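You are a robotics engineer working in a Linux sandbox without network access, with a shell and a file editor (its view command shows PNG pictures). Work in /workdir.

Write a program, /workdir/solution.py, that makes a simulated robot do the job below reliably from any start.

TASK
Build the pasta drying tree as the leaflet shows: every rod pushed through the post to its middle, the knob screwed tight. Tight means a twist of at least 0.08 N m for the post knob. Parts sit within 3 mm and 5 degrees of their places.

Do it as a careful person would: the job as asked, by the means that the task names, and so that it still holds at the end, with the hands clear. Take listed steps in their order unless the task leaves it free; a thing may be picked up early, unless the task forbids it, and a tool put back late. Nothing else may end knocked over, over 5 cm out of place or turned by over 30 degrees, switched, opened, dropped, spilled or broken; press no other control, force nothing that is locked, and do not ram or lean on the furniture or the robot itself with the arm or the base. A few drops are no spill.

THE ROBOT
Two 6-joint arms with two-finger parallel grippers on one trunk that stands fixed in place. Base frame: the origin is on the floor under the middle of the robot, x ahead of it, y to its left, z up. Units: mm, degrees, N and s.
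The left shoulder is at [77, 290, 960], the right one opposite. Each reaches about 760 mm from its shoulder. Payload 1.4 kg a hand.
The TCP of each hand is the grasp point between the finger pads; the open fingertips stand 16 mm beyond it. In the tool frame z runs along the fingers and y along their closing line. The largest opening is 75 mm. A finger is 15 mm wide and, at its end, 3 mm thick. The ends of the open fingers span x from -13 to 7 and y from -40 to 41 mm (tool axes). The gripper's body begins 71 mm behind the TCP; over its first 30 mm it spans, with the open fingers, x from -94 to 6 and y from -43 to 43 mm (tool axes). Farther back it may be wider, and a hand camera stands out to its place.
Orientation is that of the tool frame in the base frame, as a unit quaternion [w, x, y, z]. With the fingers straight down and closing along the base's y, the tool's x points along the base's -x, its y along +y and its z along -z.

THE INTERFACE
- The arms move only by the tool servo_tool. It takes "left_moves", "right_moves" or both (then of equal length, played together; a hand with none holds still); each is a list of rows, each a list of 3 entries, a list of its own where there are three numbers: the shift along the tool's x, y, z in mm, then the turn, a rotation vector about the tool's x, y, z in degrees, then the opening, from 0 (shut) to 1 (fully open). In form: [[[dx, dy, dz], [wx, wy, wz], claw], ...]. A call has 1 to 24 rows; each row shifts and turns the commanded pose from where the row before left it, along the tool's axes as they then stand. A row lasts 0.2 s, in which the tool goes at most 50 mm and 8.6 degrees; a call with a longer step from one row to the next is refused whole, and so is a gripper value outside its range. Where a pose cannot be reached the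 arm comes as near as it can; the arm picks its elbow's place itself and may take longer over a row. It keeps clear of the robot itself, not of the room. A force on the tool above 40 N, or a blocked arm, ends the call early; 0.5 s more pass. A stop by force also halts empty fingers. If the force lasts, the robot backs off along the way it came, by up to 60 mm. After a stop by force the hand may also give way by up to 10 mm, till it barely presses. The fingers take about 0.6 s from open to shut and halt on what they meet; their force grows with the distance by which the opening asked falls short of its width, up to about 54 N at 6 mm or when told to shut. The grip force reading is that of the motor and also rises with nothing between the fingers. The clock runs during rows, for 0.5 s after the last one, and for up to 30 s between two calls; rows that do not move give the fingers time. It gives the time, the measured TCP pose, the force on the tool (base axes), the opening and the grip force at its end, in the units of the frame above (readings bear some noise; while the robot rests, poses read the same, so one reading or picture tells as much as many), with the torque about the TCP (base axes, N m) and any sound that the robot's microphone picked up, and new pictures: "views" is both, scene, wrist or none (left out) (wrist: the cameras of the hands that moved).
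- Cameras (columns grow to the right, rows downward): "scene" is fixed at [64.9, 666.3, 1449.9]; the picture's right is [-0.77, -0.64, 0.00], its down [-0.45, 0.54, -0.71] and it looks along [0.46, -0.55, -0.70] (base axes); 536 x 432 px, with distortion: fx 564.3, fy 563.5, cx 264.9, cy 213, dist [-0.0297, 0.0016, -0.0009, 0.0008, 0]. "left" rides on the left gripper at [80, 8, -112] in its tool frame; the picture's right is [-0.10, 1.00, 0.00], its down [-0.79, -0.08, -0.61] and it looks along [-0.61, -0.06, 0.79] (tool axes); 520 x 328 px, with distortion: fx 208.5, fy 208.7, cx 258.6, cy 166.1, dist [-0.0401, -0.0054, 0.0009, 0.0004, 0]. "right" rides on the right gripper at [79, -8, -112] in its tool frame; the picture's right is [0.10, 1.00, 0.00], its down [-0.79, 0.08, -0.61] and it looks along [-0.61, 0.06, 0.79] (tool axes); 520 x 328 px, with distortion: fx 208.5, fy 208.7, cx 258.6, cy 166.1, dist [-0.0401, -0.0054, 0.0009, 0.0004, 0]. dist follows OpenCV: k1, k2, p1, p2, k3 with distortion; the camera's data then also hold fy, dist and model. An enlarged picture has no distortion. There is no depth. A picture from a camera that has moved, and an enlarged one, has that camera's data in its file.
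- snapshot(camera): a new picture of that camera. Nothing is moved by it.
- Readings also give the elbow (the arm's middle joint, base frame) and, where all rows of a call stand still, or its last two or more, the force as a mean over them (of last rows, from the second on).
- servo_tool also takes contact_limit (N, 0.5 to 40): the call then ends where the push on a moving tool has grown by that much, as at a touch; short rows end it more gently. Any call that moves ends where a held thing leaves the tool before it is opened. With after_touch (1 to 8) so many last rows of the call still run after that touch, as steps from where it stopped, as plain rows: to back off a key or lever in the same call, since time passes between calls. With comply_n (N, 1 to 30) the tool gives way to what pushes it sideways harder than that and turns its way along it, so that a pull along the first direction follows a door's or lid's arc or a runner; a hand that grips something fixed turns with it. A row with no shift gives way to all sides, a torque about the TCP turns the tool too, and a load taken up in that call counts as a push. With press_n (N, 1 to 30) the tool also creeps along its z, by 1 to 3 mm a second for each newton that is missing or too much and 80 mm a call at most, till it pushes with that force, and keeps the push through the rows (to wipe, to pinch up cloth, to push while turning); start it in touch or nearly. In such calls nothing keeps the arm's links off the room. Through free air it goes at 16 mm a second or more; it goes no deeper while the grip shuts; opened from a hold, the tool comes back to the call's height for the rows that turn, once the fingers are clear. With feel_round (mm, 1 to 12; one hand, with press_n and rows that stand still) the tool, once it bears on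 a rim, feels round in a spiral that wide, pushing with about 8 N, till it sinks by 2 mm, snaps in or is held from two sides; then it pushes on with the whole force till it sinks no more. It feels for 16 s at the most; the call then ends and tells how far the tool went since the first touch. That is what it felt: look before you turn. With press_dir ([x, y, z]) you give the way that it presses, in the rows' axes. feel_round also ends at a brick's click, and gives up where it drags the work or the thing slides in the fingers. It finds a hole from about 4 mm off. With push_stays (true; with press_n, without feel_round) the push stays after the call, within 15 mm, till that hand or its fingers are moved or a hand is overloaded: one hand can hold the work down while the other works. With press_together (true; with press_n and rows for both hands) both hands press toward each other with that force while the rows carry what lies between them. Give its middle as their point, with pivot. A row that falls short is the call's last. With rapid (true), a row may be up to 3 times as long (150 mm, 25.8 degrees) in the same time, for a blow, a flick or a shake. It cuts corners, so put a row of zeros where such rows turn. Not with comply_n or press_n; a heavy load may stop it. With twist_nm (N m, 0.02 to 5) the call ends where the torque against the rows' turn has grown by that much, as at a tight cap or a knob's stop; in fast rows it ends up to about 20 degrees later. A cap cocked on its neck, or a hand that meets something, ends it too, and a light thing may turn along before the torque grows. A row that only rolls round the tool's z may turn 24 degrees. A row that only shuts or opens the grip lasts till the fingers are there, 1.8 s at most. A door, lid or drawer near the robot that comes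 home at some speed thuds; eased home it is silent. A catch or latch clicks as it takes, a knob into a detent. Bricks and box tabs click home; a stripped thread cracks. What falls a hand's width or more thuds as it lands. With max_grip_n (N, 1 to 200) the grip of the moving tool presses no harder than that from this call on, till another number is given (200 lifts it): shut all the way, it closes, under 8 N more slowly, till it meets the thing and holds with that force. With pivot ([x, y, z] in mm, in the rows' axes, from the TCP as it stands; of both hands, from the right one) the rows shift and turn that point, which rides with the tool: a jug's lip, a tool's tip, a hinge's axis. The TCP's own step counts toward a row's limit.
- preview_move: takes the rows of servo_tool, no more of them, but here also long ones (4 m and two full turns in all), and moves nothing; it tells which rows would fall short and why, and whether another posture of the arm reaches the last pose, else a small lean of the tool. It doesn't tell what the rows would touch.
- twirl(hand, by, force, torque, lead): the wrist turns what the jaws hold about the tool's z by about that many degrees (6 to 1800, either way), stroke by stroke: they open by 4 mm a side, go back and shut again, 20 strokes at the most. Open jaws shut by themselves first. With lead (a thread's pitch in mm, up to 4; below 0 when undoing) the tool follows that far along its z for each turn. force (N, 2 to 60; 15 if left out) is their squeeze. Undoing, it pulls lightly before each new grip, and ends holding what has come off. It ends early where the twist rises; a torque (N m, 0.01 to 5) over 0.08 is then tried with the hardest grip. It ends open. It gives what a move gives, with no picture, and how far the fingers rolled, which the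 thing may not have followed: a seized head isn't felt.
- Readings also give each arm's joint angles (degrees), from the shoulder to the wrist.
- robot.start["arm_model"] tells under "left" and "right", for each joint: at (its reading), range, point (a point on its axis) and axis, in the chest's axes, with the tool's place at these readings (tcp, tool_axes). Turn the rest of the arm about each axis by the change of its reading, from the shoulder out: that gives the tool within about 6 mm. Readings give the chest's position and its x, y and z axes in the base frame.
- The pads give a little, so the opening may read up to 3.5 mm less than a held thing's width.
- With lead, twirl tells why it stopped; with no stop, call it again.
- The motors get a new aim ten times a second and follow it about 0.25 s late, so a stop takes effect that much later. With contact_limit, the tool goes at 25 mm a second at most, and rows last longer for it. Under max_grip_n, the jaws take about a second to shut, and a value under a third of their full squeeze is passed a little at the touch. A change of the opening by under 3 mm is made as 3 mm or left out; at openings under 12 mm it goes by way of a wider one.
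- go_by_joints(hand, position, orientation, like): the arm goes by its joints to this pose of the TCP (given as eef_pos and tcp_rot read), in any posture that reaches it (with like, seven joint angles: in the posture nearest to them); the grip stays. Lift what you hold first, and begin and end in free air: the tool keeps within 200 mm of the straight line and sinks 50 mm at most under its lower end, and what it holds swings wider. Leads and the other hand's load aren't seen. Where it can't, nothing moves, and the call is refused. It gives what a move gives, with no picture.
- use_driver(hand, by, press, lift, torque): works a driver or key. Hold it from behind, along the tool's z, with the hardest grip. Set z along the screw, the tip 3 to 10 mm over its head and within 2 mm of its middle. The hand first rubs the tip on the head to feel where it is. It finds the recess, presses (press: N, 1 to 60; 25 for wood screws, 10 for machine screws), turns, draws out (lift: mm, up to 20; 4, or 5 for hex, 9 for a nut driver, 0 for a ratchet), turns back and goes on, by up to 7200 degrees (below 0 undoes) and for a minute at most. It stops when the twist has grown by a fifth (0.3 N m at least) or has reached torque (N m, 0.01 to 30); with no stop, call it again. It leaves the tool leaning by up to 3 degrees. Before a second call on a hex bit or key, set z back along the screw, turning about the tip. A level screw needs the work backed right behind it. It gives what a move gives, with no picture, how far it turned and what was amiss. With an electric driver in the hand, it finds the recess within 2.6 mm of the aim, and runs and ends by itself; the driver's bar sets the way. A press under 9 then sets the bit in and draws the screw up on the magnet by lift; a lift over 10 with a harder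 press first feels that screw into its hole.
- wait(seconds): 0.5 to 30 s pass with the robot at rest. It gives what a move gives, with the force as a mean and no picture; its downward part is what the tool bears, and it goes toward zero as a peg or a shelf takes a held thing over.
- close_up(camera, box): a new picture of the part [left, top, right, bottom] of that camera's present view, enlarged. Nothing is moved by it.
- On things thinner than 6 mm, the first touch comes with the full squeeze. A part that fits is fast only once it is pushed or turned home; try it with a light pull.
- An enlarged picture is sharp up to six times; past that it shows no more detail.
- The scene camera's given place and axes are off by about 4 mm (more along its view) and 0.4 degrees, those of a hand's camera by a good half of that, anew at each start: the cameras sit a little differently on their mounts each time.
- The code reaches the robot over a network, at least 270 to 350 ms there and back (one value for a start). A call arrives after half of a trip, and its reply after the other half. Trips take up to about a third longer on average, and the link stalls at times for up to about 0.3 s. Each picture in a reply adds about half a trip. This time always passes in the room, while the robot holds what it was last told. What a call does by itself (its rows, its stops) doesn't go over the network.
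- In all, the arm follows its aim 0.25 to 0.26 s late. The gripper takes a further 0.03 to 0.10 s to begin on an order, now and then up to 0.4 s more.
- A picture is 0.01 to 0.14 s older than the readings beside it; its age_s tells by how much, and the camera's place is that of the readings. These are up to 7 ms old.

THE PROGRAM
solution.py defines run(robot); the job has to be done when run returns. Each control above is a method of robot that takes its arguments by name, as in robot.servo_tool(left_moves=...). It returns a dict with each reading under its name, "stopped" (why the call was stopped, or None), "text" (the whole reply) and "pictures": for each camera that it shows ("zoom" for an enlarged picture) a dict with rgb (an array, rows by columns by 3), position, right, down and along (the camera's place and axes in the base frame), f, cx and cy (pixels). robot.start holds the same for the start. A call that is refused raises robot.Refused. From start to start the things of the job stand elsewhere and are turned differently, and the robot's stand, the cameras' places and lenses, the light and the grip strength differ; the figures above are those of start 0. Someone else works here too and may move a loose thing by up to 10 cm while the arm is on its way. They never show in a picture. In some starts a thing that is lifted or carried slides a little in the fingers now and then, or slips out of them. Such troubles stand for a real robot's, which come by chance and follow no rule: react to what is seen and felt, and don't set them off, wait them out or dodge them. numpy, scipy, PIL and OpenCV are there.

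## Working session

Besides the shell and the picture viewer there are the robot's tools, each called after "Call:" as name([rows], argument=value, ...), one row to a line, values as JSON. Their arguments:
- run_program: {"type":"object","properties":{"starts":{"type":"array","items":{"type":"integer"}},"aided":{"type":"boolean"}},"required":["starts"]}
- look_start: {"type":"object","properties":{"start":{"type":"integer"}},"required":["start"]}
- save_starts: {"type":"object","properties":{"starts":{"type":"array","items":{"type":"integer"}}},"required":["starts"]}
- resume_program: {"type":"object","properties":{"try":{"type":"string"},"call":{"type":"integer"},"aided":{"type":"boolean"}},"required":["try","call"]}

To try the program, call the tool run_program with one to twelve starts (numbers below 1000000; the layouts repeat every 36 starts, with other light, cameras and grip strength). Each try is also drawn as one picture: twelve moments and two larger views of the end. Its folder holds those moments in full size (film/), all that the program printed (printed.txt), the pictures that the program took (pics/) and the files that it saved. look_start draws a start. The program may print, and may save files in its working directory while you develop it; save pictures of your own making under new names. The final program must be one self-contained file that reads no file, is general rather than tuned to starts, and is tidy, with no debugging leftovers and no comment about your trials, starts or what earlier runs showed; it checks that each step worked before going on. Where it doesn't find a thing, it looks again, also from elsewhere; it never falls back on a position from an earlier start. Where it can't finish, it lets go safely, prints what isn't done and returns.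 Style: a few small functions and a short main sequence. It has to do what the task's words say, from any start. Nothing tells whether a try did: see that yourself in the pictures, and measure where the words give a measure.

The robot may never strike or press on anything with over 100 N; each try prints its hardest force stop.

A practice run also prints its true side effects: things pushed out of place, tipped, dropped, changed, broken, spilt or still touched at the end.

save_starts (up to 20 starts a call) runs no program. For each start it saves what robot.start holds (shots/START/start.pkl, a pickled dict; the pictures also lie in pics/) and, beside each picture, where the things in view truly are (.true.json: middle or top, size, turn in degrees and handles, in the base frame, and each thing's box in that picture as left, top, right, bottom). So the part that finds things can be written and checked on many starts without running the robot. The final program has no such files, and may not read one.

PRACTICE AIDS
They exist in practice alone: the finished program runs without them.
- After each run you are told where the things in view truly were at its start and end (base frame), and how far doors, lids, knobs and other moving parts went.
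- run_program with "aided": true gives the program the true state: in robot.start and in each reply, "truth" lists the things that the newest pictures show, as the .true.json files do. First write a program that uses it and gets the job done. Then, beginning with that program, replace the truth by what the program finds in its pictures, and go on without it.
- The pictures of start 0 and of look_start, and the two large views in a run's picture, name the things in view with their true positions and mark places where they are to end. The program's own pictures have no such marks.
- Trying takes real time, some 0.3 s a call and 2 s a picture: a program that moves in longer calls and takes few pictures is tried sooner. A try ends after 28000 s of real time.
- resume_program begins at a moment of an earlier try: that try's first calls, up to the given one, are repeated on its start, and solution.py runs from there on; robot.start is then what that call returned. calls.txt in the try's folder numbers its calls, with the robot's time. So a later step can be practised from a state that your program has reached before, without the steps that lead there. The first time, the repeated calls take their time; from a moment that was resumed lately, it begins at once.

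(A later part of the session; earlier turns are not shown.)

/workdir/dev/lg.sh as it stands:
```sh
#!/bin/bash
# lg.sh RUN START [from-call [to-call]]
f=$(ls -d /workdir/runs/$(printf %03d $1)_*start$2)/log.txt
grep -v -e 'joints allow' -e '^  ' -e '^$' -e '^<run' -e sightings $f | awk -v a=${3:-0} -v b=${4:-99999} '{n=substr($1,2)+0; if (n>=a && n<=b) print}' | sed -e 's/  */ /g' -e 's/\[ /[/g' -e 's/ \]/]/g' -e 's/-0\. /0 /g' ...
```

```bash
cd /workdir; cp -r src old/src_038; grep -H "TROUBLE" runs/038_*/log.txt | sed -e 's/runs.038_//' -e 's/.log.txt//' -e 's/; the commanded pose is now the measured one//' -e 's/the .* arm was stopped: stopped in//' -e 's/TROUBLE //' | awk '{k=$1; n=k; sub(/:.*/,"",k); $1=""; key=k" "$0; if (!(key in seen)) {seen[key]=1; print n $0}}' | cut -c1-170; for s in 0 2 5 6 8 9 12 13 14; do echo -n "$s: "; dev/lg.sh 38 $s | grep -E "trim |STEP 1[45]" | awk '/trim/{printf "%s(%s) ",$3,$4} /STEP/{printf "| "}'; dev/lg.sh 38 $s | grep "rod at" | tail -n 8 | awk '{printf "%s/%s ",$6,$10}'; echo; done
```

```text
start0:[497] the rod does not go into its hole fit_rod:1827 thread_rod:1746
start10:[1000] the rod cannot be moved fit_rod:1827 thread_rod:1725 fetch:1450 set_aside:1410
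start11:[857] the post is not where it was fit_rod:1827 thread_rod:1735 line_up:1497 see:1483 observe:2164 observe:1213
start11:[1115] the knob is not in the hand fit_knob:1995 set_knob:1914 fetch:1439 pick:1362 check_grip:1339
start11:[1126] the knob is not where it was fit_knob:1995 set_knob:1914 fetch:1439 pick:1353 observe:2164 observe:1213
start11:[1160] row 3 (right hand): the held thing left the tool fit_knob:1995 set_knob:1914 fetch:1439 pick:1358 set_fingers:751 play:684
start11:[1172] the knob is not where it was fit_knob:1995 set_knob:1914 fetch:1439 pick:1355 observe:2164 observe:1213
start11:[1176] the knob cannot be moved fit_knob:1995 set_knob:1914 fetch:1450 set_aside:1410
start12:[867] the rod is not where it was fit_rod:1830 centre:1821 push:1809 stroke:1793 see:1777 observe:2164 observe:1213
start15:[78] the lower foot is not where it was lay_lower_foot:1589 fetch:1439 pick:1353 observe:2164 observe:1213
start15:[107] the cross foot is not in the hand mount_cross_foot:1595 slot_in:1530 fetch:1439 pick:1365 check_grip:1339
start15:[147] the cross foot is not in the hand mount_cross_foot:1595 slot_in:1530 fetch:1450 set_aside:1412 pick:1362 check_grip:1339
start15:[193] the cross foot cannot be moved mount_cross_foot:1595 slot_in:1530 fetch:1450 set_aside:1410
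start5:[58] the board was not found survey:1112 calibrate_on:997
start5:[121] the lower foot is not where it was lay_lower_foot:1589 fetch:1439 pick:1353 observe:2164 observe:1213
start5:[1077] the rods do not stay at their middles true_rods:1901
start8:[849] row 8 (right hand): the held thing left the tool fit_rod:1827 thread_rod:1725 fetch:1439 pick:1364 glide:719 play:684
start8:[975] no free way for the right arm fit_knob:1995 set_knob:1914 fetch:1439 pick:1352 travel:916 route:907 route:908
start9:[174] the post cannot be lined up stand_post:1600 slot_in:1537 line_up:1500
0: 130(-1.5) 230(-2.0) 150(-2.3) 130(-1.6) | | 230(-3.0) -1.2/-2.2 0.5/-0.0 -0.9/-1.0 -1.4/-2.2 -1.3/-2.2 -1.2/-1.4 0.5/-0.0 -0.4/-0.3 
2: | | 270(2.7) 0.9/0.9 1.4/0.9 -0.5/-0.7 2.4/3.0 1.1/1.0 1.2/0.9 -0.4/-0.7 -0.3/0.0 
5: 170(2.2) 170(1.9) 190(1.5) 170(1.6) 170(1.6) | | 270(2.5) 230(-2.9) -1.7/-1.3 1.9/1.9 0.4/0.7 1.8/1.0 -1.1/-1.0 -0.8/0.0 -1.4/-1.9 0.8/0.7 
6: 150(1.7) 150(2.1) | | 210(-4.1) 0.3/1.3 -1.0/-1.3 -0.9/-1.0 -0.6/-0.7 0.9/1.0 0.2/0.9 -0.0/0.9 0.9/1.4 
8: | | 250(2.7) -0.9/-1.4 0.3/0.0 1.1/0.0 -0.4/0.0 0.1/-0.0 0.2/-0.0 -0.5/-0.0 0.4/0.2 
9: | | -0.4/-0.6 0.2/-0.0 0.9/0.9 1.1/1.1 -0.6/-0.0 -0.7/-0.0 -0.0/-0.0 -0.4/-0.0 
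12: 170(-1.5) | | 170(-11.0) 250(1.7) 170(9.6) 0.6/0.2 2.2/2.2 -1.1/-1.4 0.1/0.2 2.0/2.0 -0.5/0.2 -0.6/-0.8 0.0/-0.0 
13: 170(-2.4) | | -0.5/-1.0 0.6/1.4 -1.7/-1.7 1.0/1.0 1.0/1.4 -1.1/-0.6 1.7/2.0 1.6/2.2 
14: 130(-2.5) | | 250(-6.1) -1.2/-1.3 -0.8/0.0 -0.5/-0.7 -1.0/-0.9 -1.7/-1.3 -1.2/-0.0 -0.0/0.0 -0.9/-0.9 
```

```bash
cd /workdir; dev/lg.sh 38 11 | awk '/STEP 14/{c=1} c' | grep -vE "by readings" | head -60 | cut -c1-190
```

```text
[1104] === STEP 14 screw the knob tight
[1104] fetch knob right 24.1 [0 0 24 0 132 0]
[1111] obs right [7 -11 0.7 -0.4 0.5 -0.2] knob [5.1 32 0 0 0 -6] 24/50 [-8, -7, -2, -4, -1, 1, -8, -4, -3, 8, -6, 0, 0, -5, -8, 6]
[1111] knob true [488 -212 771] y-103 t0 err [-19 102 0]
[1113] obs right [-0.2 -1.5 -0.7 0 0 0] knob [-15.4 -8.5 0 0 0 6.2] 23/45 [0, 9, -4, 12, 11, 10, 12, -15, 9, 10, 12, -11, 0, 3, 2, 0]
[1113] knob true [488 -212 771] y-103 t0 err [-35 93 0]
[1115] fingers right 0 0.0
[1115] TROUBLE the knob is not in the hand fit_knob:1995 set_knob:1914 fetch:1439 pick:1362 check_grip:1339
[1117] fingers right 19.0 19.0
[1120] candidates knob [57 51 47 47 46 44 43 42]
[1120] search knob [456.3 -120.8 774.6 56 60.8 -72.6] 0.58 True true [488 -212 771] y-103 t0 err [-30 73 8]
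[1120] fetch knob right 16.4 [0 0 24 0 132 0]
[1126] obs right [0 0 0 0 0 0] knob [0 0 0 0 0 0] 0/57 [-17, -17, -17, -17, -17, -16, -17, -17, -15, -17, -16, -17, -17, -17, -17, -17]
[1126] TROUBLE the knob is not where it was fit_knob:1995 set_knob:1914 fetch:1439 pick:1353 observe:2164 observe:1213
[1129] candidates knob [53 50 45 44 43 42 41 40]
[1129] search knob [511.5 -216.1 763 -112.4 2.4 138.8] 0.54 True true [488 -212 771] y-103 t0 err [5 -3 -4]
[1129] fetch knob left -47.6 [0 0 24 0 132 0]
[1135] obs right [2.7 -1.2 0.4 0 0.1 0] knob [1.6 1.1 2.3 -0.1 0.6 -0.6] 25/31 [16]
[1135] knob true [488 -212 771] y-103 t0 err [7 -2 -2]
[1137] obs right [0 0.1 -0.1 0 0 0] knob [0.1 -1.7 -0.6 0.1 -0.1 0.5] 19/28 [10]
[1137] knob true [488 -212 771] y-103 t0 err [7 -4 -2]
[1140] fingers right 0 32.5
[1142] obs right [0 0 0 0 0 0] knob [9.2 0.8 0.8 0.6 -1.9 0.4] 15/27 [2, 1, 4, 7]
[1142] knob true [485 -213 821] y-103 t0 err [2 -2 -9]
[1146] obs right [0 0 0 0 0 0] knob [-0.2 0.1 -0.2 0 0 0] 12/20 [6]
[1146] knob true [497 -188 820] y172 t80 err [2 2 -6]
[1148] fingers right 54 54.3
[1150] obs right [0.2 0.4 0.1 0 0 0] knob [-1.7 -0.8 0 0 0 0] 14/33 [4, 5, 0, 3, 5, 3, 6, 5, 3, -12, 3, 4, -4, 5, 4, -4]
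[1150] knob true [496 -187 768] y171 t76 err [1 0 3]
[1150] fetch knob right 24.3 [0 0 24 0 132 0]
[1154] obs right [7.1 3.1 1.4 -0.1 0.3 0] knob [-6.2 12.3 0 0 0 4.2] 26/50 [5, -5, 11, -6, 1, 10, -3, 10, 8, -2, 5, 8, -1, 5, 10, 11]
[1154] knob true [496 -187 768] y171 t76 err [-5 12 3]
[1156] obs right [-0.4 -0.1 -0.4 0 0 0] knob [-0.8 1.3 0 0 0 0] 24/51 [11, -5, 5, 9, 6, 9, 8, -2, 5, 7, 11, 10, 0, 10, 10, 5]
[1156] knob true [496 -187 768] y171 t76 err [-6 13 3]
[1159] said ['stopped in row 3 (right hand): the held thing left the tool; the commanded pose is now the measured one']
[1160] TROUBLE the right arm was stopped: stopped in row 3 (right hand): the held thing left the tool; the commanded pose is now the measured one fit_knob:1995 set_knob:1914 fetch:1439 pick:
[1162] fingers right 19.0 19.0
[1165] fetch knob right 23.5 [0 0 24 0 132 0]
[1170] obs right [0.7 -1.4 3.4 -1.1 -0.6 -0.6] knob [-5.9 14.6 0 0 0 -1.4] 30/58 [-1, 1, 2, -12, -12, 0, 1, 3, 4, 0, 0, -2, 12, 11, 12, -2]
[1170] knob true [482 -174 768] y-165 t76 err [2 15 3]
[1172] obs right [0.1 0 0.1 0 0 0] knob [0 0.7 0 0 0 0] 14/48 [1, -14, -8, -6, -3, 0, -3, 0, -3, 0, -4, -2, 0, -2, -7, 0]
[1172] TROUBLE the knob is not where it was fit_knob:1995 set_knob:1914 fetch:1439 pick:1355 observe:2164 observe:1213
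[1176] candidates knob [57 57 56 56 46 41 40 40]
[1176] search knob [471 -161.9 763 35.2 75.7 -39.9] 0.57 True true [484 -173 768] y-164 t77 err [-1 -3 -2]
[1176] fetch knob right -11.8 [0 0 24 0 132 0]
[1176] TROUBLE the knob cannot be moved fit_knob:1995 set_knob:1914 fetch:1450 set_aside:1410
[1178] fetch knob right -11.8 [0 0 24 0 132 0]
[1178] TROUBLE the knob cannot be moved fit_knob:1995 set_knob:1914 fetch:1450 set_aside:1410
[1180] fetch knob right -11.8 [0 0 24 0 132 0]
[1180] TROUBLE the knob cannot be moved fit_knob:1995 set_knob:1914 fetch:1450 set_aside:1410
[1182] fetch knob right -11.8 [0 0 24 0 132 0]
[1182] TROUBLE the knob cannot be moved fit_knob:1995 set_knob:1914 fetch:1450 set_aside:1410
[1182] === FAILED screw the knob tight
```

```bash
cd /workdir; wc -l src/*; ls dev; ls runs | tail -15
```

```text
  297 src/m1_geom.py
  231 src/m2_vision.py
  238 src/m3_arm.py
  350 src/m4_cell.py
  139 src/m5_see.py
  290 src/m6_hands.py
  541 src/m7_steps.py
 2086 total
base0.py
bench.py
c1.py
cal5.pkl
draw.py
dry.py
e1.py
e10.py
e11.py
e12.py
e13.py
e14.py
e15.py
e16.py
e17.py
e18.py
e19.py
e2.py
e20.py
e3.py
e4.py
e5.py
e6.py
e7.py
e8.py
e9.py
ed.py
f1.py
f2.py
f3.py
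g1.py
g2.py
g3.py
g4.py
g5.py
h1.py
h2.py
h3.py
h4.py
h5.py
h6.py
h7.py
h8.py
h9.py
harness.py
kin.py
kn.py
lg.sh
lib.py
mk.sh
offs.py
offs2.py
plot.py
rod1.py
see.py
t1.py
t10.py
t11.py
t12.py
t13.py
t14.py
t15.py
t16.py
t17.py
t18.py
t19.py
t2.py
t20.py
t21.py
t22.py
t23.py
t24.py
t25.py
t26.py
t27.py
t3.py
t4.py
t5.py
t6.py
t7.py
t8.py
t9.py
util.py
vis0.py
035_start7
036_start4
037_start4
038_start0
038_start10
038_start11
038_start12
038_start13
038_start14
038_start15
038_start2
038_start5
038_start6
038_start8
038_start9
```

```bash
cd /workdir; cat src/m1_geom.py src/m2_vision.py
```

```text
"""Builds the pasta drying tree: two feet, the post, eight rods and the knob.

Poses are 4 x 4 matrices in the base frame; units are mm, degrees, N and s.
Parts are measured by fitting their known outlines to edges in the pictures.
"""
import collections
import contextlib
import copy
import functools
import itertools

import cv2
import numpy as np
from numpy.linalg import inv, norm
from scipy.optimize import least_squares
from scipy.spatial.distance import cdist
from scipy.spatial.transform import Rotation


class Trouble(Exception):
    """A step did not work."""


class Missing(Trouble):
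    """A part is not where it was last seen."""

    def __init__(self, part):
        super().__init__(f"the {part.name} is not where it was")
        self.part = part


# ---------------------------------------------------------------- frames

X, Y, Z = np.eye(3)


def shift(*p):
    T = np.eye(4)
    T[:3, 3] = p[0] if len(p) == 1 else p
    return T


def turn(axis, degrees):
    """A turn about an axis; an array of angles gives an array of poses."""
    vector = np.multiply.outer(np.radians(degrees), np.asarray(axis, float))
    T = np.zeros(vector.shape[:-1] + (4, 4)) + np.eye(4)
    T[..., :3, :3] = cv2.Rodrigues(vector)[0] if vector.ndim == 1 else Rotation.from_rotvec(vector).as_matrix()
    return T


def twist(v):
    return shift(v[:3]) @ turn(v[3:6], 1)


def untwist(T):
    return np.r_[T[:3, 3], Rotation.from_matrix(T[:3, :3]).as_rotvec(degrees=True)]


def between(A, B, part):
    """The pose part of the way from A to B."""
    return A @ twist(part * untwist(inv(A) @ B))


def frame(origin, x, z):
    """The pose with this origin and z axis whose x axis is nearest to x."""
    T = shift(origin)
    y = unit(np.cross(z, x))
    T[:3, :3] = np.column_stack([np.cross(y, unit(z)), y, unit(z)])
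    return T


def lifted(pose, height):
    return shift(0, 0, height) @ pose


def backed(pose, distance):
    return pose @ shift(0, 0, -distance)


def apply(T, points):
    return np.asarray(points) @ T[:3, :3].T + T[:3, 3]


def unit(v):
    return v / np.maximum(norm(v, axis=-1, keepdims=True), 1e-9)


def level(v):
    return unit(v * [1, 1, 0])


def heading(v):
    return np.degrees(np.arctan2(v[1], v[0]))


def wrap(degrees, period=360):
    return (degrees + period / 2) % period - period / 2


def ramp(x, low, high):
    return np.clip((x - low) / (high - low), 0, 1)


def grid(*axes):
    return np.array(list(itertools.product(*axes)), float)


# ---------------------------------------------------------------- the kit

TABLE_Z, BOARD_Z = 740, 752
RACK_Y = (-195, -235, -275, -315, -355, 275, 315, 355)
RACK = [shift(0, y, 13) @ turn(Y, 90) for y in RACK_Y]     # rods, in the board's frame
CRADLE = frame([138, 143, 22], Z, -Y)                      # the post, in the board's frame
POST_R, POST_TOP, TENON = 18, 290, 22                      # the post's origin is at its shoulder
ROUNDING = 1                                               # of the wood's edges
HOLES = [shift(0, 0, 130 + 20 * i) @ turn(Z, a) @ turn(Y, 90)
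         for i, a in enumerate((0, 90, 45, 135, 22.5, 112.5, 67.5, 157.5))]
ROD_R, ROD_END, ROD_RING = 5, 140, 26
KNOB = [(12, 0), (12, 13)], [(11, 13.5), (17, 20), (17, 29), (15, 32.5), (8, 38)]   # radius and height

# An outline is a table with a row for each edge point: place, tangent (anticlockwise
# round the thing as the eye sees it), the kind of edge, and whether the eye can see it.
WOOD, PALE, DARK, BLUE, CREASE, GREY = range(6)


def edges(points, tangents, kind, seen=True):
    n = len(points)
    return np.column_stack([points, np.broadcast_to(tangents, (n, 3)),
                            np.broadcast_to(kind, n), np.broadcast_to(seen, n)])


def moved(T, outline):
    return np.column_stack([apply(T, outline[:, :3]), outline[:, 3:6] @ T[:3, :3].T, outline[:, 6:]])


def seen_at(T, shape):
    """The outline of a shape that has the pose T in the eye's frame."""
    return moved(T, shape(inv(T)[:3, 3]))


def line(a, b, n):
    return np.linspace(a, b, n + 2)[1:-1]


def circle(n):
    t = np.arange(n) * 2 * np.pi / n
    return np.column_stack([np.cos(t), np.sin(t), 0 * t])


def ridge(points, n1, n2, eye, kind, radius=0):
    """The edge, rounded to a radius, between two faces with the normals n1 and n2."""
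    a, b = ((unit(eye - points) * n).sum(1, keepdims=True) for n in (n1, n2))
    front, back = np.maximum(a, b)[:, 0], np.minimum(a, b)[:, 0]
    bulge = unit(np.where(a * b > 0, n1 + n2, n1 * np.abs(b) + n2 * np.abs(a)))
    return edges(points + radius * (bulge - n1 - n2), np.cross(n1, n2) * np.sign(a - b),
                 np.where(back > 0, CREASE, kind), (front > .1) & ((back < 0) | (back > .15)))


def flanks(r, z0, z1, n, eye, kind):
    """The two sides of a cylinder along z."""
    spread = np.degrees(np.arccos(min(1, r / norm(eye[:2]))))
    feet = [(s, r * turn(Z, heading(eye) + s * spread)[:3, 0]) for s in (1, -1)]
    return np.vstack([edges(line(p + z0 * Z, p + z1 * Z, n), s * Z, kind) for s, p in feet])


def block(low, high, counts, eye, kind):
    corner, out = np.array([low, high], float), []
    for (k, i, j), a, b in itertools.product(((0, 1, 2), (1, 2, 0), (2, 0, 1)), (0, 1), (0, 1)):
        ends = corner.copy()
        ends[:, i], ends[:, j] = corner[a, i], corner[b, j]
        out.append(ridge(line(*ends, counts[k]), np.eye(3)[i] * (2 * a - 1),
                         np.eye(3)[j] * (2 * b - 1), eye, kind, ROUNDING))
    return np.vstack(out)


def only(outline, keep):
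    outline[:, 7] *= keep
    return outline


def behind_block(points, eye, low, high):
    """Whether a block lies between each point and the eye."""
    ray = eye - points
    a, b = ((np.array(corner) - points) / np.where(np.abs(ray) < 1e-6, 1e-6, ray) for corner in (low, high))
    return np.maximum(np.minimum(a, b).max(1), 0) < np.maximum(a, b).min(1)


def behind_balls(points, eye, balls):
    """Whether one of the balls lies between each point and the eye."""
    ray, reach = unit(points - eye), norm(points - eye, axis=1)
    along = np.clip(ray @ (balls[:, :3] - eye).T, 0, reach[:, None] - 6)
    square = ((balls[:, :3] - eye) ** 2).sum(1) - 2 * along * (ray @ (balls[:, :3] - eye).T) + along ** 2
    return (square < balls[:, 3] ** 2).any(1)


def turned_shape(profiles, eye, n, kind):
    """The outline of convex bodies turned about z."""
    to_eye = inv(frame(eye, X + .3 * Y + .1 * Z, -eye))

    def flat(points):
        local = apply(to_eye, points)
        return np.float32(local[:, :2] / local[:, 2:] * 1e3)

    bodies = [np.vstack([r * circle(48) + z * Z for r, z in profile]) for profile in profiles]
    hulls = [b[cv2.convexHull(flat(b), clockwise=True, returnPoints=False)[:, 0]] for b in bodies]
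    out = []
    for hull in hulls:
        side = np.roll(hull, -1, 0) - hull
        run = np.r_[0, np.cumsum(norm(np.roll(flat(hull), -1, 0) - flat(hull), axis=1))]
        k, part = np.divmod(np.interp(np.arange(n) / n * run[-1], run, np.arange(len(run))), 1)
        points = hull[k.astype(int)] + part[:, None] * side[k.astype(int)]
        others = [flat(h) for h in hulls if h is not hull]
        free = [all(cv2.pointPolygonTest(h, tuple(p.tolist()), False) < 0 for h in others) for p in flat(points)]
        out.append(edges(points, unit(side[k.astype(int)]), kind, free))
    return np.vstack(out)


def fingers_shape(eye):
    """The open fingers in the tool's frame, as the hand's own camera sees them."""
    sides = [([-5.2, 37.5, 14.9], [-43.3, 37.5, -40.5]), ([8.4, 43.9, -15.4], [7.2, 40.8, 7]),
             ([9.2, 58.4, -52.4], [8.4, 43.9, -15.4])]
    return np.vstack([edges(line(a, b, 10) * [1, s, 1], s * unit(np.subtract(b, a)) * [1, s, 1], GREY)
                      for a, b in sides for s in (1, -1)])


def knob_shape(eye):
    return turned_shape(KNOB, eye, 40, WOOD)


def board_shape(eye):
    plate = block([-170, -400, -12], [170, 400, 0], (14, 36, 0), eye, BLUE)
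    rods = [moved(T, rod_shape(apply(inv(T), eye), 12)) for T in RACK]
    post = moved(CRADLE, post_shape(apply(inv(CRADLE), eye), 16, 4))
    return np.vstack([only(plate, plate[:, 6] == BLUE), post] + rods)


def foot_shape(eye, notch_up):
    """A foot along x, about its middle."""
    out = []
    for low, high in ((-110, -22.4), (22.4, 110)):
        b = block([low, -22, -12], [high, 22, 12], (14, 7, 2), eye, WOOD)
        at_notch = np.abs(b[:, 0]) < 23.5
        b[at_notch, 6] = CREASE
        out.append(only(b, ~at_notch | notch_up & (b[:, 2] > 10.9)))
    top = 0 if notch_up else 12
    u, v = (12.4, 8.4) if notch_up else (8.4, 12.4)
    for s in (1, -1):
        out.append(ridge(line([-22, 22 * s, top], [22, 22 * s, top], 6), Z, s * Y, eye, WOOD, ROUNDING))
        out.append(edges(line([s * u, -v, top], [s * u, v, top], 5), s * Y, DARK, eye[2] > top))
        out.append(edges(line([-u, s * v, top], [u, s * v, top], 5), -s * X, DARK, eye[2] > top))
    out = np.vstack(out)
    return only(out, ~(behind_block(out[:, :3], eye, [-109, -21, -11], [-23.5, 21, 11])
                       | behind_block(out[:, :3], eye, [23.5, -21, -11], [109, 21, 11])))


def feet_shape(eye):
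    """Both feet when they are joined, with the cross foot along x."""
    out = []
    for T, notch_up in ((np.eye(4), False), (turn(Z, 90), True)):
        own_eye = apply(inv(T), eye)
        foot = foot_shape(own_eye, notch_up)
        mortise = (foot[:, 6] == DARK) & (foot[:, 2] > 11)
        free = ~behind_block(foot[:, :3], own_eye, [-23.5, -110, -12], [23.5, 110, 12.5])
        out.append(moved(T, only(foot, mortise | free)))
    return np.vstack(out)


def post_shape(eye, along=50, round_hole=12):
    out = [flanks(POST_R, 0, POST_TOP, along, eye, WOOD)]
    c = circle(2 * round_hole)
    for z, up in ((0, -Z), (POST_TOP, Z)):
        rim = ridge(POST_R * c + z * Z, c, up, eye, WOOD, ROUNDING)
        out.append(only(rim, rim[:, 6] == WOOD))
    c = circle(round_hole)
    mouth = 5.27 * c + np.outer(np.sqrt(POST_R ** 2 - (5.27 * c[:, 1]) ** 2), Z)
    normal = mouth * [0, 1, 1] / POST_R
    for hole, flip in itertools.product(HOLES, (0, 180)):
        T = hole @ turn(X, flip)
        facing = (unit(apply(inv(T), eye) - mouth) * normal).sum(1)
        out.append(moved(T, edges(mouth, np.cross(normal, c), DARK, facing > .25)))
    tenon = block([-12, -8, -TENON], [12, 8, 0], (round_hole // 2,) * 3, eye, WOOD)
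    ray = eye - tenon[:, :3]
    at_shoulder = tenon[:, :2] - ray[:, :2] * tenon[:, 2:3] / ray[:, 2:]
    out.append(only(tenon, (tenon[:, 2] < -.5) & ((eye[2] < 0) | (norm(at_shoulder, axis=1) > POST_R + 1))))
    return np.vstack(out)


def rod_shape(eye, along=70):
    """A rod along z, about its middle."""
    c, out = circle(max(6, along // 4)), [flanks(ROD_R, 2 - ROD_END, ROD_END - 2, along, eye, PALE)]
    for s in (1, -1):
        tip = ridge(3.2 * c + s * ROD_END * Z, unit(c + s * Z), s * Z, eye, PALE)
        out.append(only(tip, tip[:, 6] == PALE))
    for ring, s in itertools.product((ROD_RING, -ROD_RING), (1, -1)):
        points = ROD_R * c + (ring + s) * Z
        out.append(edges(points, np.cross(c, s * Z), DARK, (unit(eye - points) * c).sum(1) > .45))
    return np.vstack(out)


# ---------------------------------------------------------------- pictures

class View:
    """A picture, its camera's pose, and soft maps of the colours that matter."""

    def __init__(self, picture, pose, balance, zoom=1):
        self.pose, self.zoom = pose, zoom
        self.focal = np.array([picture["f"], picture.get("fy", picture["f"])])
        self.centre = np.array([picture["cx"], picture["cy"]])
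        self.dist = picture.get("dist", np.zeros(5))
        self.size = np.array(picture["rgb"].shape[1::-1])
        rgb = cv2.GaussianBlur(np.float32(picture["rgb"] * balance), (0, 0), .7) + 3
        robot = cv2.morphologyEx(np.float32(classes(rgb)[..., 3]), cv2.MORPH_OPEN, np.ones((5, 5)))
        self.layers = np.dstack([rgb, robot])

    def pixel(self, local):
        """Pixels of points given in the camera's frame."""
        x, y = (local[..., i] / np.maximum(local[..., 2], 1e-3) for i in (0, 1))
        k1, k2, p1, p2 = self.dist[:4]
        r = np.minimum(x * x + y * y, 3.2)
        g = 1 + k1 * r + k2 * r * r
        return np.stack([x * g + 2 * p1 * x * y + p2 * (r + 2 * x * x),
                         y * g + p1 * (r + 2 * y * y) + 2 * p2 * x * y], -1) * self.focal + self.centre

    def project(self, points):
        return self.pixel(apply(inv(self.pose), points))

    def shows(self, uv):
        return ((uv > 2) & (uv < self.size - 3)).all(-1)

    def box(self, points):
        """The part of the picture, in its own proportions, that holds these points."""
        uv = np.clip(self.project(points), 0, self.size)
        half = self.size * np.clip((np.ptp(uv, axis=0) / self.size).max() + .04, 1 / 6, .98) / 2
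        middle = np.clip((uv.min(0) + uv.max(0)) / 2, half, self.size - half)
        return np.r_[middle - half, middle + half].round(1).tolist()

    def without(self, balls):
        """The same view with these balls painted over, as if the robot hid them."""
        view, local = copy.copy(self), apply(inv(self.pose), balls[:, :3])
        view.layers, ahead = self.layers.copy(), local[:, 2] > .5 * norm(local, axis=1)
        radii = balls[ahead, 3] * self.focal[0] / local[ahead, 2] + 1.5
        for uv, radius in zip(self.pixel(local[ahead]).round().astype(int), radii):
            cv2.circle(view.layers, uv.tolist(), int(radius), (40, 40, 40, 1), -1)
        return view

    def sample(self, uv):
        flat = np.float32(np.clip(uv, -9, 999)).reshape(len(uv), -1, 2)
        return cv2.remap(self.layers, flat, None, cv2.INTER_LINEAR,
                         borderMode=cv2.BORDER_REPLICATE).reshape(uv.shape[:-1] + (4,))

    def colours(self, points):
        """Blue, wood and pale at these places; all zero where a place is hidden or out of view."""
        uv = self.project(points)
        return classes(self.sample(uv)[..., :3])[..., :3] * self.shows(uv)[..., None]


def camera_pose(picture):
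    return frame(picture["position"], picture["right"], np.array(picture["along"]))


def classes(rgb):
    """How far each colour is that of the board, dark wood, pale wood and the robot."""
    warm, red = np.log(rgb[..., 0] / rgb[..., 2]), np.log(rgb[..., 0] / rgb[..., 1])
    blue, wood = ramp(-red, .12, .19), ramp(red, .19, .26)
    grey = (1 - blue) * ramp(-warm, -.12, -.02) * ramp(-rgb.mean(-1), -125, -105)
    return np.stack([blue, wood, ramp(warm, .12, .27) * (1 - wood), grey], -1)


def white_balance(rgb):
    """Gains that give the board, the bluest large thing in the picture, its own colour."""
    c = cv2.blur(np.float32(rgb), (5, 5)).reshape(-1, 3) + 3
    c = c[c.mean(1) > 45]
    red = np.log(c[:, 0] / c[:, 1])
    board = np.median(c[red < np.percentile(red, 1) + .06], 0)
    return np.exp([-.24, 0, .18]) * board[1] / board


def common_shift(score, steps, normal, reach):
    """How far across itself each point of an outline moves when the whole is shifted onto the most edges."""
    ticks = np.linspace(-1.2 * reach, 1.2 * reach, 25)
    shifts = grid(ticks, ticks)
    votes = cv2.GaussianBlur(np.float32(np.minimum(score, 4)), (0, 1), max(1, reach / 8))
    index = np.clip(normal @ shifts.T - steps[0], 0, len(steps) - 1).round().astype(int)
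    total = np.take_along_axis(votes, index, 1).sum(0) * np.exp(-.15 * (shifts ** 2).sum(1) / reach ** 2)
    return normal @ shifts[total.argmax()]


GAMMA_BIAS = .3    # pixels by which a blurred edge seems to lie on its dark side


def find_edges(view, outline, reach):
    """For each outline point: the likeliest edge across it, the normal, a weight, and if it shows."""
    uv = view.pixel(outline[:, :3])
    tangent = unit(view.pixel(outline[:, :3] + .1 * outline[:, 3:6]) - uv)
    normal = tangent[:, ::-1] * [-1, 1]
    steps = np.arange(-int(1.4 * reach) - 4, int(1.4 * reach) + 5.)
    across = uv[:, None] + steps[:, None] * normal[:, None]
    c = sum(view.sample(across + k * tangent[:, None]) for k in (-1.5, 0, 1.5)) / 3
    c, grey = c[..., :3], c[..., 3]
    slope, steps = norm(c[:, 4:-2] - c[:, 2:-4], axis=2), steps[3:-3]
    warm, red, light = np.log([c[..., 0] / c[..., 2], c[..., 0] / c[..., 1], c.mean(2)])
    inner, outer = warm[:, 1:-5], warm[:, 5:-1]
    darker, paler, clear = light[:, 5:-1] - light[:, 1:-5], red[:, 5:-1] - red[:, 1:-5], 1 - grey[:, 6:]
    likely = np.choose(outline[:, 6:7].astype(int), [
        ramp(inner, -.15, .2) * ramp(inner - outer + np.abs(darker), 0, .15) * clear,
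        ramp(inner, 0, .2) * ramp(np.max([inner - outer, -darker, 2 * paler], 0), 0, .2) * clear,
        ramp(darker, .1, .4) * ramp(np.maximum(inner, outer), .1, .3),
        ramp(-inner, .1, .25) * ramp(outer - inner, .1, .4),
        .5 * ramp(np.minimum(inner, outer), .2, .4),
        grey[:, :-6] * clear])
    inside = (outline[:, 7] > 0) & (outline[:, 2] > 20) & view.shows(uv)
    peak = (slope >= np.roll(slope, 1, 1)) & (slope > np.roll(slope, -1, 1))
    score = peak * np.sqrt(slope) * likely * inside[:, None]
    middle, width = (common_shift(score, steps, normal, reach)[:, None], reach / 2) if reach > 4 else (0, reach)
    score = (score * np.exp(-.5 * ((steps - middle) / width) ** 2))[:, 1:-1]
    rows, best = np.arange(len(uv)), score.argmax(1) + 1
    a, b, c = (slope[rows, best + k] for k in (-1, 0, 1))
    offset = steps[best] + np.clip(.5 * (a - c) / np.minimum(a - 2 * b + c, -1e-6), -.5, .5)
    offset += GAMMA_BIAS * np.tanh(darker[rows, best])
    near = slice(len(steps) // 2, len(steps) // 2 + 7)
    hidden = (grey[:, near].max(1) > .7) | (light[:, near].max(1) < np.log(40))
    weight = ramp(b * likely[rows, best], 4, 20) * (score.max(1) > 0)
    return uv + offset[:, None] * normal, normal, weight, inside & ~hidden


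class Fit:
    """Parameters x that lay the things of a model on the edges in some views.

    model(x) lists (pose, shape) pairs, or (pose, shape, view, ...) for what only some views show.
    x is drawn to zero with the given spread; reaches say how far edges are sought in each round.
    """

    def __init__(self, views, model, spread, reaches):
        self.x = np.zeros(len(spread))
        prior = np.diag(1 / np.square(np.maximum(spread, 1e-3)))
        for reach in reaches:
            r, weight, shows, widths, J, self.owner = self.linearise(views, model, reach)
            step = np.zeros(len(spread))
            for scale in np.geomspace(widths / (1 if reach > 3 else 2), np.maximum(.6, widths / 8), 6):
                w = weight / (1 + ((r + J @ step) / scale) ** 2) ** 2
                self.information = J.T @ (J * w[:, None]) + prior
                step = -np.linalg.solve(self.information, J.T @ (w * r) + prior @ self.x)
            self.x = self.x + step
        self.good = (weight > .2) & (np.abs(r + J @ step) < 1.2)
        self.count, self.shows = self.good.sum(), shows | self.good
        self.share = self.count / max(1, self.shows.sum())
        self.score = self.count - .3 * self.shows.sum()
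        self.poses = [thing[0] for thing in model(self.x)]

    def linearise(self, views, model, reach):
        nudged = [model(self.x + d) for d in 1e-3 * np.eye(len(self.x))]
        out = []
        for view, (k, (pose, shape, *only_in)) in itertools.product(views, enumerate(model(self.x))):
            if only_in and view not in only_in:
                continue
            poses = inv(view.pose) @ np.array([pose] + [things[k][0] for things in nudged])
            outline = seen_at(poses[0], shape)
            keep = (outline[:, 7] > 0) & (outline[:, 2] > 20) & view.shows(view.pixel(outline[:, :3]))
            outline = outline[keep] if keep.any() else outline[:1]
            pixels = np.clip(reach * view.focal[0] / np.median(outline[:, 2]), 2, 50)
            edge, normal, weight, shows = find_edges(view, outline, pixels)
            steps, blur = poses @ inv(poses[0]), np.hypot(.95, .3 * view.zoom)
            uv = view.pixel(outline[:, :3] @ steps[:, :3, :3].transpose(0, 2, 1) + steps[:, None, :3, 3])
            r = ((uv - edge) * normal).sum(-1) * (weight > 0) / blur
            ones = np.ones(len(weight), int)
            out.append((r[0], weight, shows, ones * pixels / blur, (r[1:] - r[0]).T / 1e-3, ones * k))
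        return [np.concatenate(column) for column in zip(*out)]

    def support(self, *things):
        """How many edge points of these things were found, and how many are in view."""
        mine = np.isin(self.owner, things)
        return self.good[mine].sum(), self.shows[mine].sum()


CELL = 4
MAP_X, MAP_Y = np.arange(60, 800, CELL), np.arange(-640, 640, CELL)
MAP = grid(MAP_X, MAP_Y, [0])


def plan_view(view, z):
    """The picture's colour classes as a map of the level z."""
    return view.colours((MAP + z * Z).reshape(len(MAP_X), -1, 3))


def best_matches(plan, template, extent, yaws, count=1):
    """Poses at which a template (a function of x and y) agrees best with a map, best first."""
    ticks = np.arange(-extent, extent + 1, CELL)
    cells = grid(ticks, ticks, [0])
    scores = []
    for yaw in yaws:
        kernel = template(*apply(turn(Z, -yaw), cells).T[:2]).reshape(len(ticks), len(ticks), -1)
        scores.append(sum(cv2.filter2D(np.float32(plan[..., c]), -1, np.float32(kernel[..., c]),
                                       borderType=cv2.BORDER_CONSTANT) for c in range(plan.shape[2])))
    scores, found = np.array(scores), []
    for _ in range(count):
        k, i, j = np.unravel_index(scores.argmax(), scores.shape)
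        found.append(shift(MAP_X[i], MAP_Y[j], 0) @ turn(Z, yaws[k]))
        scores[:, max(0, i - 8):i + 9, max(0, j - 8):j + 9] = -np.inf
    return found


def board_template(x, y):
    inside = (np.abs(x) < 170) & (np.abs(y) < 400)
    rim = (np.abs(x) < 200) & (np.abs(y) < 430) & ~inside
    rod = (np.abs(x) < 140) & (np.abs(y[:, None] - RACK_Y).min(1) < 7)
    return np.column_stack([inside - 2. * rim - 2. * rod, 0 * x, 2. * rim + 3. * rod - inside])


def fit_board(view, guess, reaches):
    return Fit([view], lambda x: [(guess @ twist(x), board_shape)], [30, 30, 30, 4, 4, 4], reaches)


def sight_board(view, guess=None):
    """The board's pose as this view has it, or None."""
    def guesses():
        if guess is not None:
            yield guess
        plan = plan_view(view, BOARD_Z + 8)
        flat = shift(BOARD_Z * Z) @ best_matches(plan, board_template, 440, np.arange(-12, 13, 2))[0]
        yield from (flat @ shift(x, y, 0) for x, y in grid((0, -15, 15), (0, -20, 20)))

    fits = []
    for T in guesses():
        fits.append(fit_board(view, T, (16, 10, 6, 4, 2)))
        if fits[-1].share > .8:
            break
    best = max(fits, key=lambda fit: fit.count)
    return best if best.count > 60 and best.share > .5 else None
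```

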